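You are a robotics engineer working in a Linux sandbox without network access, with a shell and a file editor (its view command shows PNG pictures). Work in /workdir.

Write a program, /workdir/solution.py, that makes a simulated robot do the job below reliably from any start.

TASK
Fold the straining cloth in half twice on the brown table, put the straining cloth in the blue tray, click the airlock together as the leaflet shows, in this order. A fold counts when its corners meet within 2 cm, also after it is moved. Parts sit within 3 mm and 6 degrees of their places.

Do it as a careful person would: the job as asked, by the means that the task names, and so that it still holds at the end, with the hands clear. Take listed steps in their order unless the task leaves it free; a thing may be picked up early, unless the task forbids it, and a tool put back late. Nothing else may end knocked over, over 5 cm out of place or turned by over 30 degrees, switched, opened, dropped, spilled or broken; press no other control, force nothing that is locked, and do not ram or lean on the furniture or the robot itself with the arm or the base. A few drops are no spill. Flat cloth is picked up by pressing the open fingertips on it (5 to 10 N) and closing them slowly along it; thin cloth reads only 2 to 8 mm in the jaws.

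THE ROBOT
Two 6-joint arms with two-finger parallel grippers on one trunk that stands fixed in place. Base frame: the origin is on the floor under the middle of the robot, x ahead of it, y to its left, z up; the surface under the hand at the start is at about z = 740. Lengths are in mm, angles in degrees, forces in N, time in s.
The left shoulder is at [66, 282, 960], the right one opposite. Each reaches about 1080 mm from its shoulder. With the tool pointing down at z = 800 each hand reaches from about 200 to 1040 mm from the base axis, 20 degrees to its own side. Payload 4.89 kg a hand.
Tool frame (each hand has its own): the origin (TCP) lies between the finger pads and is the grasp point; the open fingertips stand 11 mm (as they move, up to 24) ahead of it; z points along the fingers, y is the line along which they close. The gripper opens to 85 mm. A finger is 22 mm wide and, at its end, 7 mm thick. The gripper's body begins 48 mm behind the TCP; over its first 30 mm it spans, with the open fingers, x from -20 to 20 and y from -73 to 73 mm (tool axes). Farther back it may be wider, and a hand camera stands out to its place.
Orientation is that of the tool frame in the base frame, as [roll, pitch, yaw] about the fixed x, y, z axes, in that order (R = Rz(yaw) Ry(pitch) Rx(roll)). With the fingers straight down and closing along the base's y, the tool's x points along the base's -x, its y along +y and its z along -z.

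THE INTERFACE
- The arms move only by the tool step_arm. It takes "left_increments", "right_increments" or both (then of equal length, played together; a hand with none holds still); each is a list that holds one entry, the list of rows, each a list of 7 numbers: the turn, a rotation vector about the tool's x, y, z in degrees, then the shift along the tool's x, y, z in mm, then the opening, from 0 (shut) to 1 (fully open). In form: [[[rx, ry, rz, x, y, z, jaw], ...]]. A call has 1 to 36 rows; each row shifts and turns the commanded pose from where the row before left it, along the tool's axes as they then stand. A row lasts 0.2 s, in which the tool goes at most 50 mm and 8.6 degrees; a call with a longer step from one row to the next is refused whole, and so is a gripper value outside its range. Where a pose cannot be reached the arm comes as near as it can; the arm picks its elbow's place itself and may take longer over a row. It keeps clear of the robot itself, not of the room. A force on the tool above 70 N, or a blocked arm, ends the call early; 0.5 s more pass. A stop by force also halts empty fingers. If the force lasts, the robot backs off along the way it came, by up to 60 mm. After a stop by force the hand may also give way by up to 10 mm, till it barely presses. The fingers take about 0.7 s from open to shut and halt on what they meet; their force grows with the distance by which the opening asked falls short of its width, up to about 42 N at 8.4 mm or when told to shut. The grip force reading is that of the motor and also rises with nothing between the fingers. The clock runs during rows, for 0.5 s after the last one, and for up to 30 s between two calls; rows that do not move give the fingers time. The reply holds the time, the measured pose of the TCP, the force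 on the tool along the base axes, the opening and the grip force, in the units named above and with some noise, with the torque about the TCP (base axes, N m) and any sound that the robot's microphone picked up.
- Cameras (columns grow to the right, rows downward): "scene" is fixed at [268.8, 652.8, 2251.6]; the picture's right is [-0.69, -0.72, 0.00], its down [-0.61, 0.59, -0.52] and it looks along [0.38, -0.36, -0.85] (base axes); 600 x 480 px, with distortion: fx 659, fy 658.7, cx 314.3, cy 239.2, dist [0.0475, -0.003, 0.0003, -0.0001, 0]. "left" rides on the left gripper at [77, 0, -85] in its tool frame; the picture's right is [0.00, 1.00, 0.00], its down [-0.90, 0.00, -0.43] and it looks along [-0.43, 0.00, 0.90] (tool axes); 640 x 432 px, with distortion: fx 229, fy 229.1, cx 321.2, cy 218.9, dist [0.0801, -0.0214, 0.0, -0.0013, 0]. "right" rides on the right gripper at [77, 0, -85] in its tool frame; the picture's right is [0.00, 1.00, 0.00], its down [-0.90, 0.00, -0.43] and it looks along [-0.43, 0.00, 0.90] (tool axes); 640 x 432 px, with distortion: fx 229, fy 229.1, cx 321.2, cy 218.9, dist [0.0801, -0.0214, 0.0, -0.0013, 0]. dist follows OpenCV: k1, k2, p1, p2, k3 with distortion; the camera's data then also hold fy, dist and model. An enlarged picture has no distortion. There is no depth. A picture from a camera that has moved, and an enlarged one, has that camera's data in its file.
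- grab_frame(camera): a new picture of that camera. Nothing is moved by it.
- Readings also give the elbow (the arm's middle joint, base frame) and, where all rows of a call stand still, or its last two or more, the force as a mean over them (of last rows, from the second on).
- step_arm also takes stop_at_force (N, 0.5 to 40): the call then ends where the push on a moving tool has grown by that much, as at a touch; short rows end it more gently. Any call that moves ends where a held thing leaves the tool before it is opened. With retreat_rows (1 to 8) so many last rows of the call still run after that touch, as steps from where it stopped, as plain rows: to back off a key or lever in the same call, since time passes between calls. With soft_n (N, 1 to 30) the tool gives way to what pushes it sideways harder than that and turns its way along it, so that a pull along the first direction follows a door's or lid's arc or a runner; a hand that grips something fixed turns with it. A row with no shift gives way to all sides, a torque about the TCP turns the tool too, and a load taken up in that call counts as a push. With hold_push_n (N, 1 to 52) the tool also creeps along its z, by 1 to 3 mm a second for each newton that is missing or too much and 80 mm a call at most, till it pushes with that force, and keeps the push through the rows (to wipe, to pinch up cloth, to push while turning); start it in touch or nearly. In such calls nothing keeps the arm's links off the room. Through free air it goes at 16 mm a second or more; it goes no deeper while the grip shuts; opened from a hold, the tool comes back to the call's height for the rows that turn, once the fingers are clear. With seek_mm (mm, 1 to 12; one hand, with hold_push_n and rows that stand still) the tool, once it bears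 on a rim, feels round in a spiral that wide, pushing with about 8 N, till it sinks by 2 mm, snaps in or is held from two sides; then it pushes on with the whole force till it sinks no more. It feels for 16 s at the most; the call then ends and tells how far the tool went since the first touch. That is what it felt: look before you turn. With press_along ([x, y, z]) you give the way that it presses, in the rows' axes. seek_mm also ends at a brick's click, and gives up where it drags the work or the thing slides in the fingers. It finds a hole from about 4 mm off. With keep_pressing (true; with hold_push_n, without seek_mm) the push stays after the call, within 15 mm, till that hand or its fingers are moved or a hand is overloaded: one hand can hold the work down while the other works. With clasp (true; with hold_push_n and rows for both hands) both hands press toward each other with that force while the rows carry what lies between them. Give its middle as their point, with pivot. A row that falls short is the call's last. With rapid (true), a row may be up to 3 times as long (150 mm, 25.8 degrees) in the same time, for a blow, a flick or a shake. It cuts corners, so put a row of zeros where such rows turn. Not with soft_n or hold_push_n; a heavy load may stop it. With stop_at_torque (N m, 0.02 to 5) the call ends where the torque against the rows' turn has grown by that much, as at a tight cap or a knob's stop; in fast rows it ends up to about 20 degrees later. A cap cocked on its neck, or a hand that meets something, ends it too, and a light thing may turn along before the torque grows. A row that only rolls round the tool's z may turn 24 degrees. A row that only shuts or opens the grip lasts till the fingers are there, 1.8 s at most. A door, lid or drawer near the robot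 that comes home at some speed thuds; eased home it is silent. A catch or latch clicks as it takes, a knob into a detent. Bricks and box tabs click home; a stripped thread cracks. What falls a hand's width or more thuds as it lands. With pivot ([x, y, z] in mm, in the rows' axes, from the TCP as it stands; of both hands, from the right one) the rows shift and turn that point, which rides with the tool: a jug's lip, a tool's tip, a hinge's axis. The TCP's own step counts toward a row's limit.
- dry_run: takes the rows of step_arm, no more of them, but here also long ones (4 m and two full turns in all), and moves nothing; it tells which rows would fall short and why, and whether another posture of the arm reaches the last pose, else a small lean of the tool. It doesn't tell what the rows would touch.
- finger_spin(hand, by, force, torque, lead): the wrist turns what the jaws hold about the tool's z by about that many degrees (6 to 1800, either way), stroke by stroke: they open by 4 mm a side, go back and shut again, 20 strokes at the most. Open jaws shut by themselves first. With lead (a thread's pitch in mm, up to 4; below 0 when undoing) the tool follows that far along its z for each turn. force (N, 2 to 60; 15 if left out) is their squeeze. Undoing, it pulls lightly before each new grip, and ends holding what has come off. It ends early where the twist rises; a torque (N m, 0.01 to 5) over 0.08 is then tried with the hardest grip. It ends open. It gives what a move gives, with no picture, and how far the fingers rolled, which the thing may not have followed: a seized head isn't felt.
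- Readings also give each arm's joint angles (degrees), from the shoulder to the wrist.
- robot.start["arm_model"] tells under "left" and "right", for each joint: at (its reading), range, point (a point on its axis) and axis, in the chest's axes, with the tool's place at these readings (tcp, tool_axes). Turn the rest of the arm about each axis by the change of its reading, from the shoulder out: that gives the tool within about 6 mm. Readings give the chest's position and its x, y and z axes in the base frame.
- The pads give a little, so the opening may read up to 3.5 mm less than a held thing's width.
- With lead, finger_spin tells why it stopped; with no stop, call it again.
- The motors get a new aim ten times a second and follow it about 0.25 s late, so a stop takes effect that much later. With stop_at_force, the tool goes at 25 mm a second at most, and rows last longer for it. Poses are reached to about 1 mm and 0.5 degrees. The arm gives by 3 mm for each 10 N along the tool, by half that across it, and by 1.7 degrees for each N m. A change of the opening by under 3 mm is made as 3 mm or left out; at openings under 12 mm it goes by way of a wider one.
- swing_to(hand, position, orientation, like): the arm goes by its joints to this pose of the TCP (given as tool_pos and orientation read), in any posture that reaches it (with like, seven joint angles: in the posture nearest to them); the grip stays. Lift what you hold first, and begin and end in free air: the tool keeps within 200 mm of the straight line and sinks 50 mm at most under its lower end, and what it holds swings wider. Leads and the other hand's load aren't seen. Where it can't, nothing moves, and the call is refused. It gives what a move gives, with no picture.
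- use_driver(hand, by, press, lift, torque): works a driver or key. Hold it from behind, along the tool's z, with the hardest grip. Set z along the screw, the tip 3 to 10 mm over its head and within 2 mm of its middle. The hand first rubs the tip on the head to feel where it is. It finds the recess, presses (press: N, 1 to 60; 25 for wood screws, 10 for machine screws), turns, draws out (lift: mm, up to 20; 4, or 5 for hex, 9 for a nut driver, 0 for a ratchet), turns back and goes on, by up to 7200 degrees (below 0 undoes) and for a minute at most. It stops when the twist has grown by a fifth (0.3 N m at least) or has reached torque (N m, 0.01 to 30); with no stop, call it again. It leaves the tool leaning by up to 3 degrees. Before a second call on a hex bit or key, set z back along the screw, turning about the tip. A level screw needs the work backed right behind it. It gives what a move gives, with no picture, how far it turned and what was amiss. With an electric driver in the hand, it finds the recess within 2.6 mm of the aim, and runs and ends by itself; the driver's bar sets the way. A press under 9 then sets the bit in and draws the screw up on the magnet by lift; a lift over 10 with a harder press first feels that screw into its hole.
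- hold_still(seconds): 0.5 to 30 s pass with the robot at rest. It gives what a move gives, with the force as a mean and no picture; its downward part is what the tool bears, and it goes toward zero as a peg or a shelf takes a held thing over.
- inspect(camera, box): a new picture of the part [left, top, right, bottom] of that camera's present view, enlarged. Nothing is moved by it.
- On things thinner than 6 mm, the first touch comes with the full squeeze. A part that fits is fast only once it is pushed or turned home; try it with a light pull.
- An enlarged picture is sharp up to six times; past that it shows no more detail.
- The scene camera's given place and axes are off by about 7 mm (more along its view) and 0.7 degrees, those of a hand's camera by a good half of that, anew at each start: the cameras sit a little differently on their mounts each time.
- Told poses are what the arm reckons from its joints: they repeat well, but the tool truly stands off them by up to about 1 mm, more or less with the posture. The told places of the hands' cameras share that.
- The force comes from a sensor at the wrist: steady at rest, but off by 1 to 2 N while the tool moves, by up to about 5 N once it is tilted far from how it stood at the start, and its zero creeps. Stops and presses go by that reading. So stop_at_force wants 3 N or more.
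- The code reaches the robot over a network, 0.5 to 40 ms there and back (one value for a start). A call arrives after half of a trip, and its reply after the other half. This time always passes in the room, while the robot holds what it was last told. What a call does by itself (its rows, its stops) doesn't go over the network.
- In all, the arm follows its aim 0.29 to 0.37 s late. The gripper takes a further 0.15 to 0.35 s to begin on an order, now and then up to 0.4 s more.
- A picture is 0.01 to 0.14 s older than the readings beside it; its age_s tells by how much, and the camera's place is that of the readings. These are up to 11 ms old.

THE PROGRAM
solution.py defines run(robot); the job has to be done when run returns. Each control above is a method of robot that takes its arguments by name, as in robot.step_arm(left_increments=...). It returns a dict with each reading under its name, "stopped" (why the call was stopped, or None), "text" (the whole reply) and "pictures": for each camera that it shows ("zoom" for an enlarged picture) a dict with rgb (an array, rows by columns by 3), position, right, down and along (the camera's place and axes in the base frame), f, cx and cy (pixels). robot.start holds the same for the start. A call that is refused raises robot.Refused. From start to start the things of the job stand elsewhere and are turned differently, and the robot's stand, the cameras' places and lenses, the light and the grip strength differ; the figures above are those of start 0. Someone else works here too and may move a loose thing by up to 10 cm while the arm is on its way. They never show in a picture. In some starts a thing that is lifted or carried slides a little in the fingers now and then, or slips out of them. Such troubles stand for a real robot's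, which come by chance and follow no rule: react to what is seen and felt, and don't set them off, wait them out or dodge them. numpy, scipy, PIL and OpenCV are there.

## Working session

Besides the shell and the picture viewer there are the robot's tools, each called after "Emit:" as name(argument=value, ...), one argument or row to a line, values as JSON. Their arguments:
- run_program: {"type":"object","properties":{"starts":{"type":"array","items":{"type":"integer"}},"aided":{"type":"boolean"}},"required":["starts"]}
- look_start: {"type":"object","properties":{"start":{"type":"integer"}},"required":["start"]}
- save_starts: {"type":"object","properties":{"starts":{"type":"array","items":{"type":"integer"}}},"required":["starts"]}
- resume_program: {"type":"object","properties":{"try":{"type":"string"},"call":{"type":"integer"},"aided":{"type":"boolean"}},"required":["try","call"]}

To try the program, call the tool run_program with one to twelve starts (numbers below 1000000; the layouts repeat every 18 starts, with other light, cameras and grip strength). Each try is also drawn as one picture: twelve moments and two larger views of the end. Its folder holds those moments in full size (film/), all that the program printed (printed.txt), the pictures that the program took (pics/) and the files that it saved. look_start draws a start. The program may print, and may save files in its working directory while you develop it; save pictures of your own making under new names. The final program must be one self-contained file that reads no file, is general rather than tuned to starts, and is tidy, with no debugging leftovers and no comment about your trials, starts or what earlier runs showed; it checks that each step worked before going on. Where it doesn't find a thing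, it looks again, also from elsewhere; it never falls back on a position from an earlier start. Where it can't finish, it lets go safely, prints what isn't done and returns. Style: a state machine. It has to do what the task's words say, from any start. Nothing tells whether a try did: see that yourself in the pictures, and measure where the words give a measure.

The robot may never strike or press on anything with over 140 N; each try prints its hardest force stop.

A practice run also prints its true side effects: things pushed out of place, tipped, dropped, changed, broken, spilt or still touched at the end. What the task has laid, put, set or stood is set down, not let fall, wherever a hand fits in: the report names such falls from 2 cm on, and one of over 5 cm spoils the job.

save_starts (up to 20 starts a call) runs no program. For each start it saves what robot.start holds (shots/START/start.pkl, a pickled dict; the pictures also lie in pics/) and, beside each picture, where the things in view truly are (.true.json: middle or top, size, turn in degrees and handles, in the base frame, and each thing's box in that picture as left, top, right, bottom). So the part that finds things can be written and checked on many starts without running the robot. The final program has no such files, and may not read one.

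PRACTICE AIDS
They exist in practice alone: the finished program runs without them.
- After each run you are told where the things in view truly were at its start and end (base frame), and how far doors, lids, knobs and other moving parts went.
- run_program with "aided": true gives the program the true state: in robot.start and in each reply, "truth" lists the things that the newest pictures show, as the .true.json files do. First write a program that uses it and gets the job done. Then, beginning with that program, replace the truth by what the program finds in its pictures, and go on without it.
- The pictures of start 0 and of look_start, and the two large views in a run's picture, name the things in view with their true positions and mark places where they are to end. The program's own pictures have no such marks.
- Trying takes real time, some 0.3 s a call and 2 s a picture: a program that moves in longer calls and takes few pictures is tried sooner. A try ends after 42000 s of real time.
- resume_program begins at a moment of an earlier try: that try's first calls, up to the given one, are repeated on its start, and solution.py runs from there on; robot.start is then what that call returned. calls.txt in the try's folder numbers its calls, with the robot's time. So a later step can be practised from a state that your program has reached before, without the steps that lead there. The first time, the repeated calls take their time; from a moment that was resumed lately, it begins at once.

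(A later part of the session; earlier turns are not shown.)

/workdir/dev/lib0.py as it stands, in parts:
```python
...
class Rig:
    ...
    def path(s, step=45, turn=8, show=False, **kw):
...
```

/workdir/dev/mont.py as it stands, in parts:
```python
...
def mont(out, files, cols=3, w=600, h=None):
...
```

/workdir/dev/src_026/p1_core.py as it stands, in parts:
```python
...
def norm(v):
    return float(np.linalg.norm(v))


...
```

Emit:
run_program(
  starts=[420,421,422,423,424,425,426,427,428,429,430,431],
  aided=false,
)

```text
start 420: the program ran to its end; ended at 754 s after 436 calls; force stops 0; side effects: none; picture: runs/027_start420/film.png
truly, at the start (base frame, mm): straining cloth middle [805.0, -14.0, 760.0], its own corners [[813.0, 72.0, 741.0], [895.0, 36.0, 754.0], [722.0, -89.0, 741.0], [772.0, 51.0, 749.0]], 26% lying open; brown table top [918.0, -25.0, 740.0], turned -90.0 degrees; tray top [787.0, -336.0, 744.0], turned -88.0 degrees; starter jar middle [872.0, 275.0, 804.0], turned -109.0 degrees; airlock bell middle [1065.0, -206.0, 756.0], turned -4.0 degrees; airlock chamber middle [741.0, 232.0, 781.0], turned -19.0 degrees; airlock cap middle [949.0, -271.0, 748.0], turned -33.0 degrees; drying block middle [741.0, 232.0, 752.0], turned -109.0 degrees; blue tray middle [787.0, -336.0, 751.0], turned -88.0 degrees
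truly, at the end (base frame, mm): straining cloth middle [792.0, -337.0, 747.0], its own corners [[718.0, -420.0, 746.0], [720.0, -422.0, 745.0], [707.0, -410.0, 745.0], [713.0, -421.0, 745.0]], 27% lying open; brown table top [918.0, -25.0, 740.0], turned -90.0 degrees; tray top [788.0, -334.0, 744.0], turned -88.0 degrees; starter jar middle [872.0, 275.0, 804.0], turned -109.0 degrees; airlock bell middle [872.0, 275.0, 906.0], turned 22.0 degrees; airlock chamber middle [872.0, 275.0, 886.0], turned -13.0 degrees; airlock cap middle [872.0, 275.0, 921.0], turned -33.0 degrees; drying block middle [741.0, 232.0, 752.0], turned -109.0 degrees; blue tray middle [788.0, -334.0, 751.0], turned -88.0 degrees
hand_over: the cap has been moved
hand_over: the right hand stopped short of [833.   0. 781.]: stopped in row 12 (right hand): the held thing left the tool; the commanded pose is now the measured one
hand_over: the cap is not where it was
seat_part: the left hand stopped short of [859. 198. 973.]: stopped in row 4 (left hand): the held thing left the tool; the commanded pose is now the measured one
done

start 421: the program ran to its end; ended at 824 s after 465 calls; force stops 0; side effects: none; picture: runs/027_start421/film.png
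truly, at the start (base frame, mm): straining cloth middle [805.0, -14.0, 760.0], its own corners [[813.0, 72.0, 741.0], [895.0, 36.0, 754.0], [722.0, -89.0, 741.0], [772.0, 51.0, 749.0]], 26% lying open; brown table top [918.0, -25.0, 740.0], turned -90.0 degrees; tray top [791.0, -272.0, 744.0], turned -88.0 degrees; starter jar middle [855.0, 267.0, 804.0], turned -119.0 degrees; airlock bell middle [942.0, -174.0, 756.0], turned -34.0 degrees; airlock chamber middle [704.0, 136.0, 781.0], turned -25.0 degrees; airlock cap middle [1015.0, -297.0, 748.0], turned 11.0 degrees; drying block middle [704.0, 136.0, 752.0], turned -115.0 degrees; blue tray middle [791.0, -272.0, 751.0], turned -88.0 degrees
truly, at the end (base frame, mm): straining cloth middle [791.0, -275.0, 746.0], its own corners [[709.0, -354.0, 746.0], [715.0, -351.0, 747.0], [711.0, -359.0, 745.0], [713.0, -356.0, 746.0]], 27% lying open; brown table top [918.0, -25.0, 740.0], turned -90.0 degrees; tray top [790.0, -272.0, 744.0], turned -88.0 degrees; starter jar middle [855.0, 267.0, 804.0], turned -119.0 degrees; airlock bell middle [855.0, 266.0, 906.0], turned -8.0 degrees; airlock chamber middle [855.0, 267.0, 886.0], turned -12.0 degrees; airlock cap middle [855.0, 267.0, 921.0], turned 109.0 degrees; drying block middle [704.0, 136.0, 752.0], turned -115.0 degrees; blue tray middle [790.0, -272.0, 751.0], turned -88.0 degrees
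hand_over: the cap has been moved
seat_part: the left hand stopped short of [842. 191. 973.]: stopped in row 10 (left hand): the held thing left the tool; the commanded pose is now the measured one
done

start 422: the program ran to its end; ended at 627 s after 340 calls; force stops 0; side effects: none; picture: runs/027_start422/film.png
truly, at the start (base frame, mm): straining cloth middle [805.0, -14.0, 760.0], its own corners [[813.0, 72.0, 741.0], [895.0, 36.0, 754.0], [722.0, -89.0, 741.0], [772.0, 51.0, 749.0]], 26% lying open; brown table top [918.0, -25.0, 740.0], turned -90.0 degrees; tray top [784.0, -301.0, 744.0], turned -80.0 degrees; starter jar middle [892.0, 163.0, 804.0], turned -87.0 degrees; airlock bell middle [882.0, -95.0, 756.0], turned 16.0 degrees; airlock chamber middle [689.0, 148.0, 781.0], turned -13.0 degrees; airlock cap middle [1002.0, -282.0, 748.0], turned -22.0 degrees; drying block middle [689.0, 148.0, 752.0], turned -103.0 degrees
truly, at the end (base frame, mm): straining cloth middle [788.0, -302.0, 747.0], its own corners [[725.0, -390.0, 747.0], [727.0, -395.0, 746.0], [715.0, -389.0, 745.0], [725.0, -397.0, 745.0]], 27% lying open; brown table top [918.0, -25.0, 740.0], turned -90.0 degrees; tray top [784.0, -300.0, 744.0], turned -80.0 degrees; starter jar middle [892.0, 163.0, 804.0], turned -87.0 degrees; airlock bell middle [891.0, 163.0, 906.0], turned 44.0 degrees; airlock chamber middle [892.0, 163.0, 886.0], turned -7.0 degrees; airlock cap middle [892.0, 163.0, 921.0], turned 11.0 degrees; drying block middle [689.0, 148.0, 752.0], turned -103.0 degrees; blue tray middle [784.0, -300.0, 751.0], turned -80.0 degrees
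done

start 423: the program ran to its end; ended at 671 s after 359 calls; force stops 0; side effects: none; picture: runs/027_start423/film.png
truly, at the start (base frame, mm): straining cloth middle [805.0, -14.0, 760.0], its own corners [[813.0, 72.0, 741.0], [895.0, 36.0, 754.0], [722.0, -89.0, 741.0], [772.0, 51.0, 749.0]], 26% lying open; brown table top [918.0, -25.0, 740.0], turned -90.0 degrees; tray top [773.0, -298.0, 744.0], turned -88.0 degrees; starter jar middle [731.0, 147.0, 804.0], turned -88.0 degrees; airlock bell middle [1077.0, -153.0, 756.0], turned -16.0 degrees; airlock chamber middle [759.0, 258.0, 781.0], turned -32.0 degrees; airlock cap middle [954.0, -271.0, 748.0], turned 17.0 degrees; drying block middle [759.0, 258.0, 752.0], turned -122.0 degrees
truly, at the end (base frame, mm): straining cloth middle [775.0, -297.0, 746.0], its own corners [[699.0, -379.0, 747.0], [702.0, -376.0, 748.0], [700.0, -384.0, 745.0], [699.0, -382.0, 746.0]], 27% lying open; brown table top [918.0, -25.0, 740.0], turned -90.0 degrees; tray top [774.0, -296.0, 744.0], turned -88.0 degrees; starter jar middle [731.0, 147.0, 804.0], turned -88.0 degrees; airlock bell middle [732.0, 148.0, 906.0], turned 8.0 degrees; airlock chamber middle [731.0, 147.0, 886.0], turned 37.0 degrees; airlock cap middle [731.0, 147.0, 921.0], turned 41.0 degrees; drying block middle [759.0, 258.0, 752.0], turned -122.0 degrees; blue tray middle [774.0, -296.0, 751.0], turned -88.0 degrees; airlock leaflet middle [1013.0, 278.0, 873.0], turned -89.0 degrees
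done

start 424: the program ran to its end; ended at 633 s after 344 calls; force stops 0; side effects: none; picture: runs/027_start424/film.png
truly, at the start (base frame, mm): straining cloth middle [805.0, -14.0, 760.0], its own corners [[813.0, 72.0, 741.0], [895.0, 36.0, 754.0], [722.0, -89.0, 741.0], [772.0, 51.0, 749.0]], 26% lying open; brown table top [918.0, -25.0, 740.0], turned -90.0 degrees; tray top [763.0, -295.0, 744.0], turned -85.0 degrees; starter jar middle [947.0, 258.0, 804.0], turned -92.0 degrees; airlock bell middle [917.0, -112.0, 756.0], turned -14.0 degrees; airlock chamber middle [781.0, 160.0, 781.0], turned -10.0 degrees; airlock cap middle [993.0, -290.0, 748.0], turned 31.0 degrees; blue tray middle [763.0, -295.0, 751.0], turned -85.0 degrees; drying block middle [781.0, 160.0, 752.0], turned -100.0 degrees
truly, at the end (base frame, mm): straining cloth middle [765.0, -298.0, 746.0], its own corners [[695.0, -384.0, 748.0], [694.0, -385.0, 746.0], [687.0, -381.0, 745.0], [691.0, -386.0, 745.0]], 27% lying open; brown table top [918.0, -25.0, 740.0], turned -90.0 degrees; tray top [763.0, -296.0, 744.0], turned -85.0 degrees; starter jar middle [947.0, 258.0, 804.0], turned -92.0 degrees; airlock bell middle [947.0, 257.0, 906.0], turned 21.0 degrees; airlock chamber middle [947.0, 258.0, 886.0], turned -2.0 degrees; airlock cap middle [947.0, 258.0, 921.0], turned 70.0 degrees; blue tray middle [763.0, -296.0, 751.0], turned -85.0 degrees; drying block middle [781.0, 160.0, 752.0], turned -100.0 degrees
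done

start 425: the program ran to its end; ended at 647 s after 364 calls; force stops 0; side effects: none; picture: runs/027_start425/film.png
truly, at the start (base frame, mm): straining cloth middle [805.0, -14.0, 760.0], its own corners [[813.0, 72.0, 741.0], [895.0, 36.0, 754.0], [722.0, -89.0, 741.0], [772.0, 51.0, 749.0]], 26% lying open; brown table top [918.0, -25.0, 740.0], turned -90.0 degrees; tray top [742.0, -301.0, 744.0], turned -90.0 degrees; starter jar middle [902.0, 295.0, 804.0], turned -106.0 degrees; airlock bell middle [917.0, -167.0, 756.0], turned -1.0 degrees; airlock chamber middle [730.0, 199.0, 781.0], turned -35.0 degrees; airlock cap middle [1013.0, -307.0, 748.0], turned 6.0 degrees; drying block middle [730.0, 199.0, 752.0], turned -125.0 degrees; blue tray middle [742.0, -301.0, 751.0], turned -90.0 degrees
truly, at the end (base frame, mm): straining cloth middle [742.0, -301.0, 746.0], its own corners [[664.0, -380.0, 746.0], [665.0, -380.0, 746.0], [659.0, -376.0, 745.0], [660.0, -382.0, 745.0]], 27% lying open; brown table top [918.0, -25.0, 740.0], turned -90.0 degrees; tray top [742.0, -299.0, 744.0], turned -90.0 degrees; starter jar middle [902.0, 295.0, 804.0], turned -106.0 degrees; airlock bell middle [901.0, 295.0, 906.0], turned 51.0 degrees; airlock chamber middle [902.0, 295.0, 886.0], turned -28.0 degrees; airlock cap middle [902.0, 295.0, 921.0], turned 52.0 degrees; blue tray middle [742.0, -299.0, 751.0], turned -90.0 degrees; drying block middle [730.0, 199.0, 752.0], turned -125.0 degrees
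hand_over: the cap has been moved
done

start 426: the program ran to its end; ended at 684 s after 378 calls; force stops 0; side effects: none; picture: runs/027_start426/film.png
truly, at the start (base frame, mm): straining cloth middle [805.0, -14.0, 760.0], its own corners [[813.0, 72.0, 741.0], [895.0, 36.0, 754.0], [722.0, -89.0, 741.0], [772.0, 51.0, 749.0]], 26% lying open; brown table top [918.0, -25.0, 740.0], turned -90.0 degrees; tray top [764.0, -309.0, 744.0], turned -82.0 degrees; starter jar middle [868.0, 297.0, 804.0], turned -76.0 degrees; airlock bell middle [903.0, -92.0, 756.0], turned 20.0 degrees; airlock chamber middle [732.0, 254.0, 781.0], turned 9.0 degrees; airlock cap middle [958.0, -268.0, 748.0], turned 12.0 degrees; blue tray middle [764.0, -309.0, 751.0], turned -82.0 degrees; drying block middle [732.0, 254.0, 752.0], turned -81.0 degrees
truly, at the end (base frame, mm): straining cloth middle [767.0, -310.0, 747.0], its own corners [[703.0, -399.0, 746.0], [704.0, -401.0, 745.0], [689.0, -392.0, 745.0], [697.0, -401.0, 745.0]], 27% lying open; brown table top [918.0, -25.0, 740.0], turned -90.0 degrees; tray top [764.0, -309.0, 744.0], turned -82.0 degrees; starter jar middle [868.0, 297.0, 804.0], turned -76.0 degrees; airlock bell middle [868.0, 298.0, 906.0], turned 50.0 degrees; airlock chamber middle [868.0, 297.0, 886.0], turned 17.0 degrees; airlock cap middle [868.0, 297.0, 921.0], turned 51.0 degrees; drying block middle [732.0, 254.0, 752.0], turned -81.0 degrees; blue tray middle [764.0, -309.0, 751.0], turned -82.0 degrees
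done

start 427: the program ran to its end; ended at 643 s after 364 calls; force stops 0; side effects: none; picture: runs/027_start427/film.png
truly, at the start (base frame, mm): straining cloth middle [805.0, -14.0, 760.0], its own corners [[813.0, 72.0, 741.0], [895.0, 36.0, 754.0], [722.0, -89.0, 741.0], [772.0, 51.0, 749.0]], 26% lying open; brown table top [918.0, -25.0, 740.0], turned -90.0 degrees; tray top [780.0, -293.0, 744.0], turned -100.0 degrees; starter jar middle [899.0, 303.0, 804.0], turned -75.0 degrees; airlock bell middle [876.0, -87.0, 756.0], turned 4.0 degrees; airlock chamber middle [671.0, 156.0, 781.0], turned -34.0 degrees; airlock cap middle [954.0, -296.0, 748.0], turned -22.0 degrees; drying block middle [671.0, 156.0, 752.0], turned -124.0 degrees
truly, at the end (base frame, mm): straining cloth middle [777.0, -300.0, 747.0], its own corners [[685.0, -362.0, 750.0], [684.0, -357.0, 746.0], [684.0, -365.0, 746.0], [683.0, -365.0, 745.0]], 27% lying open; brown table top [918.0, -25.0, 740.0], turned -90.0 degrees; tray top [779.0, -295.0, 744.0], turned -100.0 degrees; starter jar middle [899.0, 303.0, 804.0], turned -75.0 degrees; airlock bell middle [898.0, 305.0, 906.0], turned 53.0 degrees; airlock chamber middle [899.0, 303.0, 886.0], turned -18.0 degrees; airlock cap middle [899.0, 303.0, 921.0], turned 16.0 degrees; drying block middle [670.0, 156.0, 752.0], turned -124.0 degrees; blue tray middle [779.0, -295.0, 751.0], turned -100.0 degrees
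hand_over: the cap has been moved
done

start 428: the program ran to its end; ended at 627 s after 343 calls; force stops 0; side effects: none; picture: runs/027_start428/film.png
truly, at the start (base frame, mm): straining cloth middle [805.0, -14.0, 760.0], its own corners [[813.0, 72.0, 741.0], [895.0, 36.0, 754.0], [722.0, -89.0, 741.0], [772.0, 51.0, 749.0]], 26% lying open; brown table top [918.0, -25.0, 740.0], turned -90.0 degrees; tray top [742.0, -318.0, 744.0], turned -93.0 degrees; starter jar middle [903.0, 182.0, 804.0], turned -76.0 degrees; airlock bell middle [883.0, -114.0, 756.0], turned 34.0 degrees; airlock chamber middle [745.0, 277.0, 781.0], turned 4.0 degrees; airlock cap middle [1069.0, -167.0, 748.0], turned 8.0 degrees; drying block middle [745.0, 277.0, 752.0], turned -86.0 degrees; blue tray middle [742.0, -318.0, 751.0], turned -93.0 degrees
truly, at the end (base frame, mm): straining cloth middle [743.0, -319.0, 746.0], its own corners [[661.0, -396.0, 746.0], [663.0, -397.0, 746.0], [654.0, -388.0, 745.0], [658.0, -397.0, 745.0]], 27% lying open; brown table top [918.0, -25.0, 740.0], turned -90.0 degrees; tray top [741.0, -317.0, 744.0], turned -93.0 degrees; starter jar middle [903.0, 182.0, 804.0], turned -76.0 degrees; airlock bell middle [904.0, 181.0, 906.0], turned 58.0 degrees; airlock chamber middle [903.0, 182.0, 886.0], turned -1.0 degrees; airlock cap middle [903.0, 182.0, 921.0], turned 36.0 degrees; drying block middle [745.0, 277.0, 752.0], turned -86.0 degrees; blue tray middle [741.0, -317.0, 751.0], turned -93.0 degrees
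done

start 429: the program ran to its end; ended at 809 s after 484 calls; force stops 0; side effects: none; picture: runs/027_start429/film.png
truly, at the start (base frame, mm): straining cloth middle [805.0, -14.0, 760.0], its own corners [[813.0, 72.0, 741.0], [895.0, 36.0, 754.0], [722.0, -89.0, 741.0], [772.0, 51.0, 749.0]], 26% lying open; brown table top [918.0, -25.0, 740.0], turned -90.0 degrees; tray top [799.0, -272.0, 744.0], turned -90.0 degrees; starter jar middle [900.0, 303.0, 804.0], turned -82.0 degrees; airlock bell middle [987.0, -86.0, 756.0], turned 35.0 degrees; airlock chamber middle [723.0, 222.0, 781.0], turned -5.0 degrees; airlock cap middle [978.0, -311.0, 748.0], turned -24.0 degrees; drying block middle [723.0, 222.0, 752.0], turned -95.0 degrees; blue tray middle [799.0, -272.0, 751.0], turned -90.0 degrees
truly, at the end (base frame, mm): straining cloth middle [798.0, -276.0, 746.0], its own corners [[722.0, -355.0, 753.0], [720.0, -355.0, 747.0], [718.0, -356.0, 746.0], [716.0, -357.0, 745.0]], 25% lying open; brown table top [918.0, -25.0, 740.0], turned -90.0 degrees; tray top [798.0, -273.0, 744.0], turned -90.0 degrees; starter jar middle [900.0, 303.0, 804.0], turned -82.0 degrees; airlock bell middle [901.0, 303.0, 906.0], turned -160.0 degrees; airlock chamber middle [900.0, 303.0, 886.0], turned 3.0 degrees; airlock cap middle [900.0, 303.0, 921.0], turned 19.0 degrees; drying block middle [723.0, 222.0, 752.0], turned -95.0 degrees; blue tray middle [798.0, -273.0, 751.0], turned -90.0 degrees
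take_part: the bell is not where it was
stand_up: the bell has been moved
done

start 430: the program ran to its end; ended at 738 s after 397 calls; force stops 0; side effects: none; picture: runs/027_start430/film.png
truly, at the start (base frame, mm): straining cloth middle [805.0, -14.0, 760.0], its own corners [[813.0, 72.0, 741.0], [895.0, 36.0, 754.0], [722.0, -89.0, 741.0], [772.0, 51.0, 749.0]], 26% lying open; brown table top [918.0, -25.0, 740.0], turned -90.0 degrees; tray top [744.0, -329.0, 744.0], turned -88.0 degrees; starter jar middle [946.0, 267.0, 804.0], turned -103.0 degrees; airlock bell middle [859.0, -102.0, 756.0], turned -24.0 degrees; airlock chamber middle [694.0, 209.0, 781.0], turned 34.0 degrees; airlock cap middle [958.0, -281.0, 748.0], turned -11.0 degrees; blue tray middle [744.0, -329.0, 751.0], turned -88.0 degrees; drying block middle [694.0, 209.0, 752.0], turned -56.0 degrees
truly, at the end (base frame, mm): straining cloth middle [741.0, -331.0, 746.0], its own corners [[663.0, -415.0, 746.0], [664.0, -416.0, 746.0], [664.0, -418.0, 745.0], [667.0, -411.0, 748.0]], 27% lying open; brown table top [918.0, -25.0, 740.0], turned -90.0 degrees; tray top [743.0, -330.0, 744.0], turned -88.0 degrees; starter jar middle [946.0, 267.0, 804.0], turned -103.0 degrees; airlock bell middle [945.0, 267.0, 906.0], turned 50.0 degrees; airlock chamber middle [946.0, 267.0, 886.0], turned 46.0 degrees; airlock cap middle [946.0, 267.0, 921.0], turned 24.0 degrees; drying block middle [694.0, 209.0, 752.0], turned -56.0 degrees; blue tray middle [743.0, -330.0, 751.0], turned -88.0 degrees
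done

start 431: the program ran to its end; ended at 614 s after 321 calls; force stops 0; side effects: none; picture: runs/027_start431/film.png
truly, at the start (base frame, mm): straining cloth middle [805.0, -14.0, 760.0], its own corners [[813.0, 72.0, 741.0], [895.0, 36.0, 754.0], [722.0, -89.0, 741.0], [772.0, 51.0, 749.0]], 26% lying open; brown table top [918.0, -25.0, 740.0], turned -90.0 degrees; tray top [799.0, -301.0, 744.0], turned -91.0 degrees; starter jar middle [882.0, 235.0, 804.0], turned -110.0 degrees; airlock bell middle [999.0, -103.0, 756.0], turned 25.0 degrees; airlock chamber middle [663.0, 174.0, 781.0], turned -28.0 degrees; airlock cap middle [962.0, -300.0, 748.0], turned -25.0 degrees; drying block middle [663.0, 174.0, 752.0], turned -118.0 degrees; blue tray middle [799.0, -301.0, 751.0], turned -91.0 degrees
truly, at the end (base frame, mm): straining cloth middle [799.0, -303.0, 746.0], its own corners [[719.0, -378.0, 747.0], [718.0, -378.0, 746.0], [720.0, -381.0, 746.0], [718.0, -382.0, 745.0]], 27% lying open; brown table top [918.0, -25.0, 740.0], turned -90.0 degrees; tray top [799.0, -298.0, 744.0], turned -91.0 degrees; starter jar middle [882.0, 235.0, 804.0], turned -110.0 degrees; airlock bell middle [883.0, 236.0, 906.0], turned 52.0 degrees; airlock chamber middle [882.0, 235.0, 886.0], turned -19.0 degrees; airlock cap middle [882.0, 235.0, 921.0], turned 12.0 degrees; drying block middle [663.0, 174.0, 752.0], turned -118.0 degrees; blue tray middle [799.0, -298.0, 751.0], turned -91.0 degrees
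done
```

```bash
cd /workdir && ls runs | grep ^027 && python - <<'E'
import numpy as np, itertools
D={
420:([[718,-420,746],[720,-422,745],[707,-410,745],[713,-421,745]],(872,275),(872,275),(872,275),(872,275)),
421:([[709,-354,746],[715,-351,747],[711,-359,745],[713,-356,746]],(855,267),(855,266),(855,267),(855,267)),
422:([[725,-390,747],[727,-395,746],[715,-389,745],[725,-397,745]],(892,163),(891,163),(892,163),(892,163)),
423:([[699,-379,747],[702,-376,748],[700,-384,745],[699,-382,746]],(731,147),(732,148),(731,147),(731,147)),
424:([[695,-384,748],[694,-385,746],[687,-381,745],[691,-386,745]],(947,258),(947,257),(947,258),(947,258)),
425:([[664,-380,746],[665,-380,746],[659,-376,745],[660,-382,745]],(902,295),(901,295),(902,295),(902,295)),
426:([[703,-399,746],[704,-401,745],[689,-392,745],[697,-401,745]],(868,297),(868,298),(868,297),(868,297)),
427:([[685,-362,750],[684,-357,746],[684,-365,746],[683,-365,745]],(899,303),(898,305),(899,303),(899,303)),
428:([[661,-396,746],[663,-397,746],[654,-388,745],[658,-397,745]],(903,182),(904,181),(903,182),(903,182)),
429:([[722,-355,753],[720,-355,747],[718,-356,746],[716,-357,745]],(900,303),(901,303),(900,303),(900,303)),
430:([[663,-415,746],[664,-416,746],[664,-418,745],[667,-411,748]],(946,267),(945,267),(946,267),(946,267)),
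431:([[719,-378,747],[718,-378,746],[720,-381,746],[718,-382,745]],(882,235),(883,236),(882,235),(882,235)),
}
for s,(c,j,b,ch,cap) in D.items():
    c=np.array(c,float)
    g=max(np.linalg.norm(a-b_) for a,b_ in itertools.combinations(c,2))
    print(s,'widest corner gap %.1f'%g,'bell off %.1f'%np.hypot(*(np.subtract(b,j))),'chamber %.1f'%np.hypot(*(np.subtract(ch,j))),'cap %.1f'%np.hypot(*(np.subtract(cap,j))))
E
ls runs/027_start420 runs/027_start420/film; cat dev/mont.py
```

```text
027_start420
027_start421
027_start422
027_start423
027_start424
027_start425
027_start426
027_start427
027_start428
027_start429
027_start430
027_start431
420 widest corner gap 17.7 bell off 0.0 chamber 0.0 cap 0.0
421 widest corner gap 9.2 bell off 1.0 chamber 0.0 cap 0.0
422 widest corner gap 13.5 bell off 1.0 chamber 0.0 cap 0.0
423 widest corner gap 8.8 bell off 1.4 chamber 0.0 cap 0.0
424 widest corner gap 9.1 bell off 1.0 chamber 0.0 cap 0.0
425 widest corner gap 7.3 bell off 1.0 chamber 0.0 cap 0.0
426 widest corner gap 17.5 bell off 1.0 chamber 0.0 cap 0.0
427 widest corner gap 8.1 bell off 2.2 chamber 0.0 cap 0.0
428 widest corner gap 12.8 bell off 1.4 chamber 0.0 cap 0.0
429 widest corner gap 10.2 bell off 1.0 chamber 0.0 cap 0.0
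430 widest corner gap 8.2 bell off 1.0 chamber 0.0 cap 0.0
431 widest corner gap 4.6 bell off 1.4 chamber 0.0 cap 0.0
runs/027_start420:
calls.txt
film
film.png
pics
printed.txt
solution.py

runs/027_start420/film:
00_0s.png
01_31s.png
02_64s.png
03_97s.png
04_131s.png
05_190s.png
06_236s.png
07_331s.png
08_415s.png
09_513s.png
10_706s.png
11_754s.png
import sys, cv2, numpy as np, os
def mont(out, files, cols=3, w=600, h=None):
    ims=[]
    for f in files:
        im=cv2.imread(f) if isinstance(f,str) else f
        H=h or w
        s=min(w/im.shape[1],H/im.shape[0]); im=cv2.resize(im,None,fx=s,fy=s,interpolation=cv2.INTER_AREA if s<1 else cv2.INTER_CUBIC)
        if isinstance(f,str): cv2.putText(im,os.path.basename(f)[:-4],(4,14),0,0.5,(0,255,255),1)
        ims.append(im)
    rows=[]
    for i in range(0,len(ims),cols):
        r=ims[i:i+cols]; H=max(x.shape[0] for x in r); c=np.zeros((H,w*min(cols,len(ims)),3),np.uint8)
        for k,x in enumerate(r): c[:x.shape[0],k*w:k*w+min(w,x.shape[1])]=x[:,:w]
        rows.append(c)
    cv2.imwrite(out,np.vstack(rows))
if __name__=='__main__':
    mont('/workdir/dev/m.png',sys.argv[3:],int(sys.argv[1]),int(sys.argv[2]))
```

View /workdir/runs/027_start420/film.png

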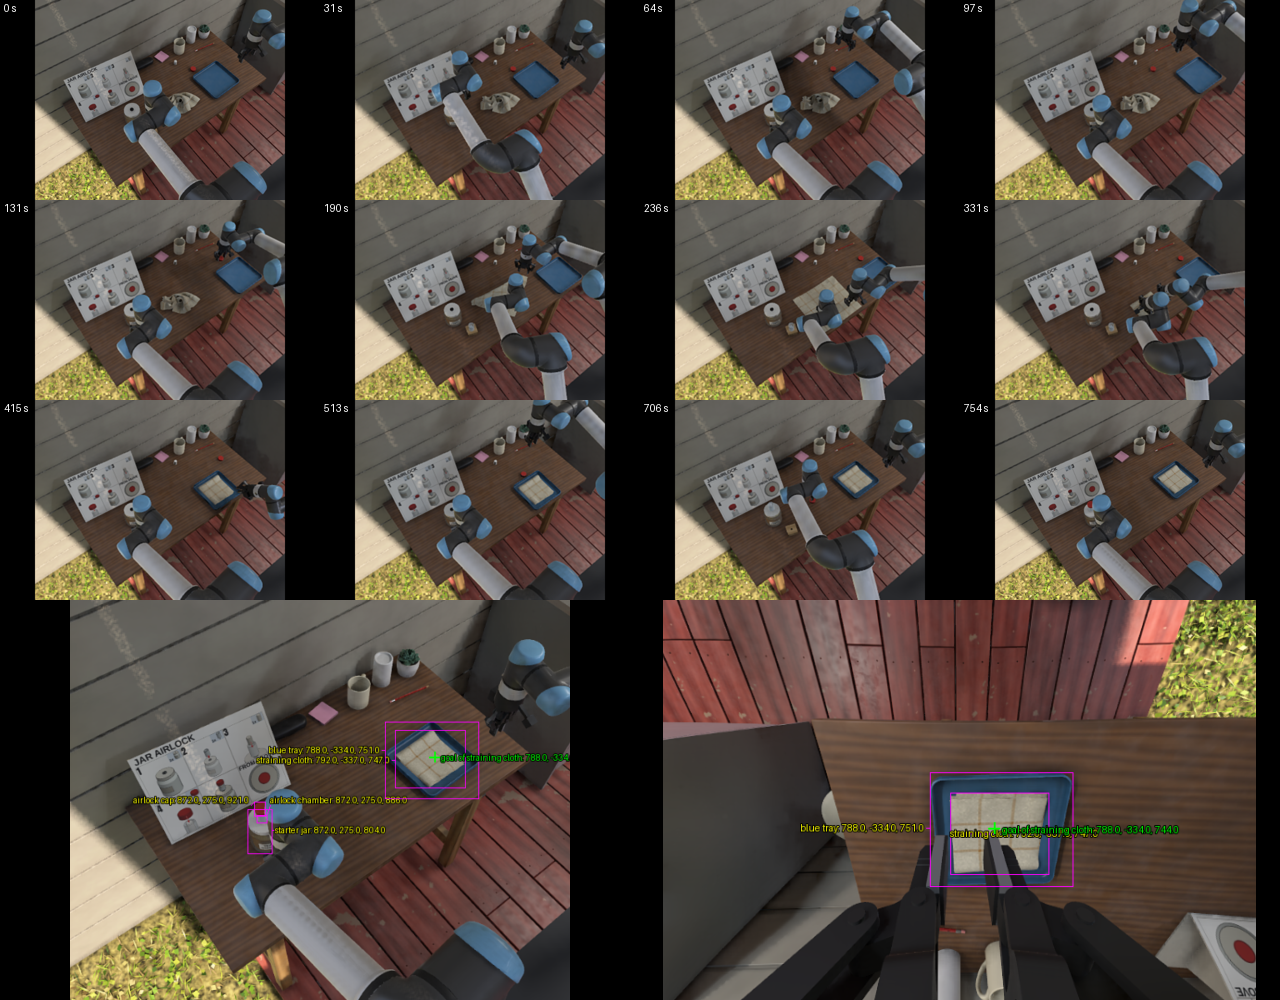

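```bash
cd /workdir && cmp solution.py runs/027_start420/solution.py && echo same && for s in 420 421; do echo == $s; grep -n -i -E "left the tool|thud|click" runs/027_start$s/calls.txt | cut -c1-260; done; head -5 runs/027_start420/calls.txt | cut -c1-250; for s in $(seq 420 431); do echo -n "$s: "; ls runs/027_start$s/pics | tail -4 | tr '\n' ' '; echo; done
python - <<'E'
import sys,glob,cv2
sys.path.insert(0,'/workdir/dev')
from mont import mont
ims=[]
for s in range(420,432):
    im=cv2.imread(f'/workdir/runs/027_start{s}/film.png')
    c=im[600:1000,70:570].copy()
    cv2.putText(c,str(s),(6,22),0,0.8,(0,255,255),2)
    ims.append(c)
mont('/workdir/dev/m.png',ims,4,460)
E
```

```text
same
== 420
== 421
1 1.6 s step_arm
2 3.5 s step_arm
3 4.6 s hold_still
4 4.6 s inspect
5 6.7 s step_arm
420: 464_zoom.json 464_zoom.png 470_zoom.json 470_zoom.png 
421: 496_zoom.json 496_zoom.png 502_zoom.json 502_zoom.png 
422: 368_zoom.json 368_zoom.png 374_zoom.json 374_zoom.png 
423: 387_zoom.json 387_zoom.png 393_zoom.json 393_zoom.png 
424: 370_zoom.json 370_zoom.png 376_zoom.json 376_zoom.png 
425: 391_zoom.json 391_zoom.png 398_zoom.json 398_zoom.png 
426: 405_zoom.json 405_zoom.png 411_zoom.json 411_zoom.png 
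427: 390_zoom.json 390_zoom.png 396_zoom.json 396_zoom.png 
428: 369_zoom.json 369_zoom.png 375_zoom.json 375_zoom.png 
429: 516_zoom.json 516_zoom.png 522_zoom.json 522_zoom.png 
430: 427_zoom.json 427_zoom.png 433_zoom.json 433_zoom.png 
431: 346_zoom.json 346_zoom.png 353_zoom.json 353_zoom.png 
```

View /workdir/dev/m.png

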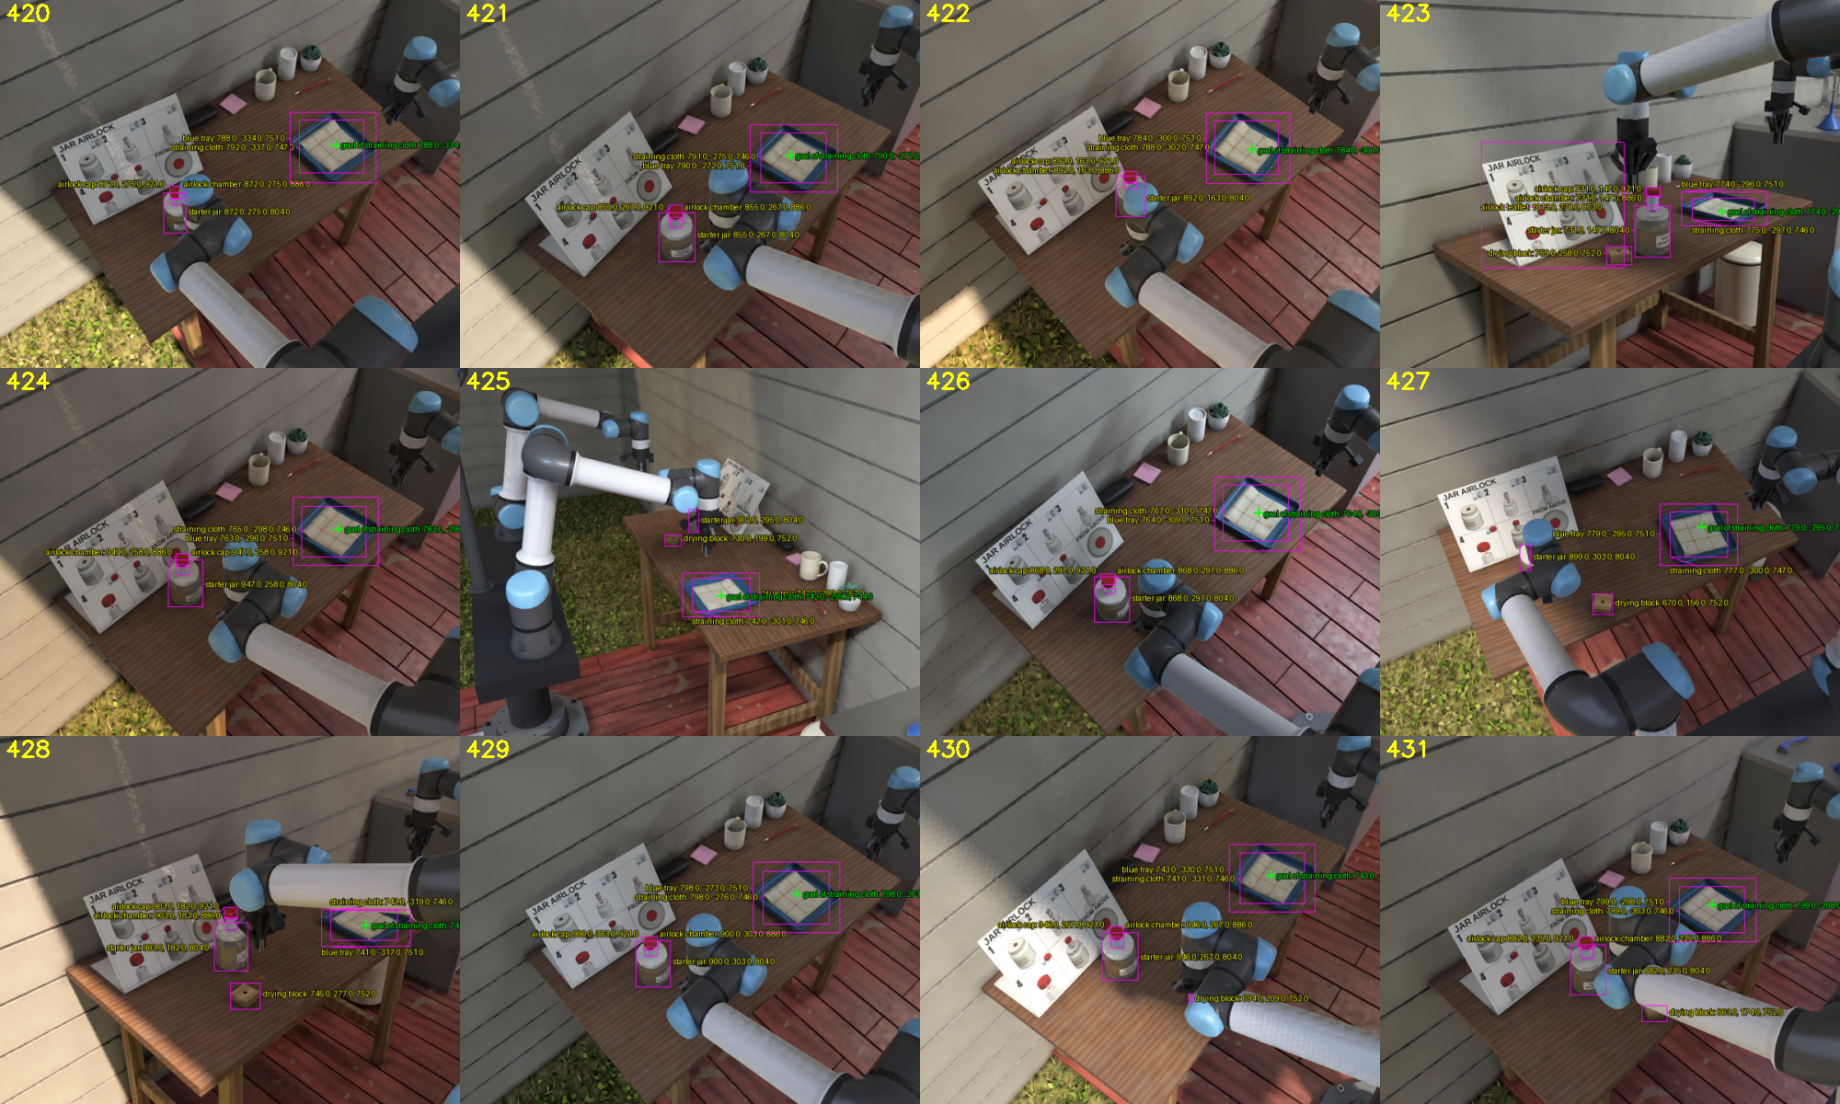

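```bash
cd /workdir && python - <<'E'
import sys,glob,cv2
sys.path.insert(0,'/workdir/dev')
from mont import mont
ims=[]
for s in range(420,432):
    f=sorted(glob.glob(f'/workdir/runs/027_start{s}/pics/*_zoom.png'))[-2]
    c=cv2.imread(f)
    c=cv2.resize(c,None,fx=300/max(c.shape[:2]),fy=300/max(c.shape[:2]),interpolation=cv2.INTER_AREA)
    cv2.putText(c,str(s),(6,22),0,0.8,(0,255,255),2)
    ims.append(c)
mont('/workdir/dev/m1.png',ims,6,300)
E
for s in 420 421 429; do ls runs/027_start$s/pics/*.png | wc -l;  ls runs/027_start$s/pics/*.png | xargs -n1 basename | tail -45 | tr '\n' ' '; echo; done
```

```text
98
280_zoom.png 283_zoom.png 294_zoom.png 297_zoom.png 299_zoom.png 301_zoom.png 305_zoom.png 307_zoom.png 310_zoom.png 312_zoom.png 315_zoom.png 318_zoom.png 320_zoom.png 327_zoom.png 330_zoom.png 332_zoom.png 334_zoom.png 337_zoom.png 349_zoom.png 352_zoom.png 354_zoom.png 356_zoom.png 359_zoom.png 371_zoom.png 380_zoom.png 385_zoom.png 388_zoom.png 394_zoom.png 410_zoom.png 412_zoom.png 414_zoom.png 417_zoom.png 427_zoom.png 431_zoom.png 433_zoom.png 435_zoom.png 438_zoom.png 444_zoom.png 451_zoom.png 453_zoom.png 457_zoom.png 459_zoom.png 461_zoom.png 464_zoom.png 470_zoom.png 
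98
296_zoom.png 298_zoom.png 302_zoom.png 313_zoom.png 316_zoom.png 318_zoom.png 320_zoom.png 324_zoom.png 335_zoom.png 345_zoom.png 349_zoom.png 352_zoom.png 359_zoom.png 373_zoom.png 375_zoom.png 377_zoom.png 380_zoom.png 387_zoom.png 394_zoom.png 396_zoom.png 399_zoom.png 402_zoom.png 405_zoom.png 408_zoom.png 418_zoom.png 421_zoom.png 423_zoom.png 427_zoom.png 429_zoom.png 431_zoom.png 433_zoom.png 437_zoom.png 441_zoom.png 443_zoom.png 445_zoom.png 448_zoom.png 460_zoom.png 462_zoom.png 465_zoom.png 476_zoom.png 488_zoom.png 491_zoom.png 493_zoom.png 496_zoom.png 502_zoom.png 
114
362_zoom.png 364_zoom.png 370_zoom.png 374_zoom.png 376_zoom.png 378_zoom.png 380_zoom.png 384_zoom.png 388_zoom.png 390_zoom.png 392_zoom.png 395_zoom.png 407_zoom.png 409_zoom.png 411_zoom.png 413_zoom.png 415_zoom.png 418_zoom.png 424_zoom.png 428_zoom.png 430_zoom.png 433_zoom.png 435_zoom.png 437_zoom.png 439_zoom.png 443_zoom.png 447_zoom.png 449_zoom.png 451_zoom.png 454_zoom.png 466_zoom.png 468_zoom.png 471_zoom.png 482_zoom.png 485_zoom.png 487_zoom.png 490_zoom.png 496_zoom.png 503_zoom.png 505_zoom.png 508_zoom.png 511_zoom.png 513_zoom.png 516_zoom.png 522_zoom.png 
```

View /workdir/dev/m1.png

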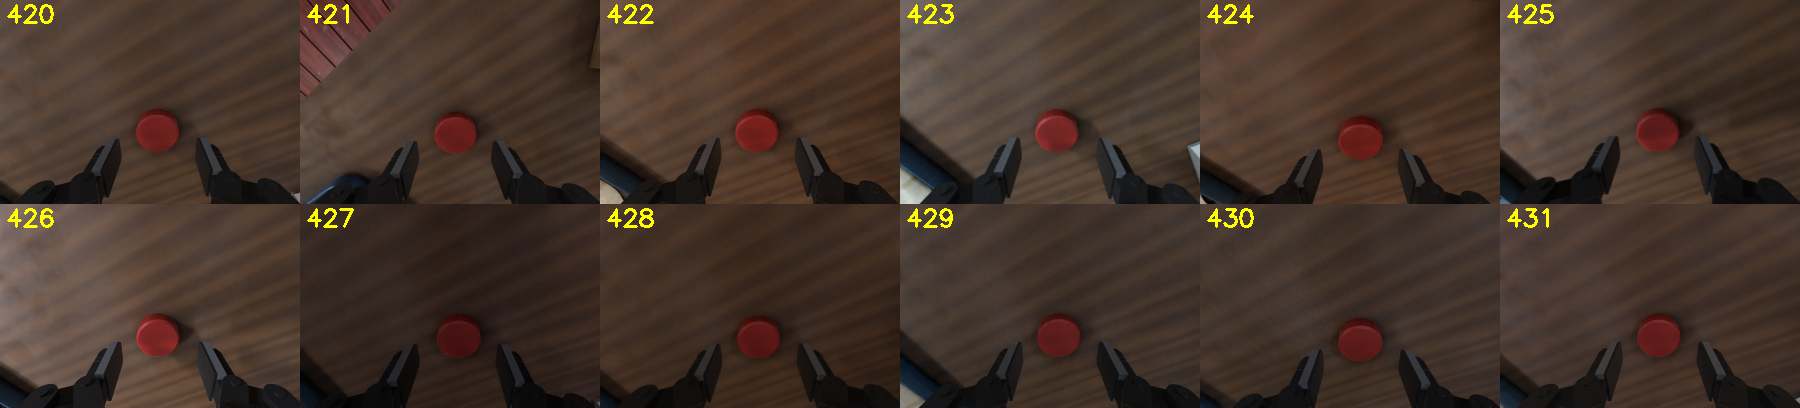

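```bash
cd /workdir && python - <<'E'
import sys,glob,cv2,os
import numpy as np
sys.path.insert(0,'/workdir/dev')
from mont import mont
def tile(f,lab,w):
    c=cv2.imread(f)
    c=cv2.resize(c,None,fx=w/max(c.shape[:2]),fy=w/max(c.shape[:2]),interpolation=cv2.INTER_AREA)
    cv2.putText(c,lab,(4,18),0,0.55,(0,255,255),2)
    return c
ims=[tile(sorted(glob.glob(f'runs/027_start{s}/pics/*_zoom.png'))[-1],str(s),300) for s in range(420,432)]
mont('dev/m1.png',ims,6,300)
ims=[]
for s in (420,421):
    fs=sorted(glob.glob(f'runs/027_start{s}/pics/*_zoom.png'))[-16:]
    ims+=[tile(f,f'{s}:{os.path.basename(f)[:3]}',230) for f in fs]
mont('dev/m2.png',ims,8,230)
E
```

```text
(no output)
```

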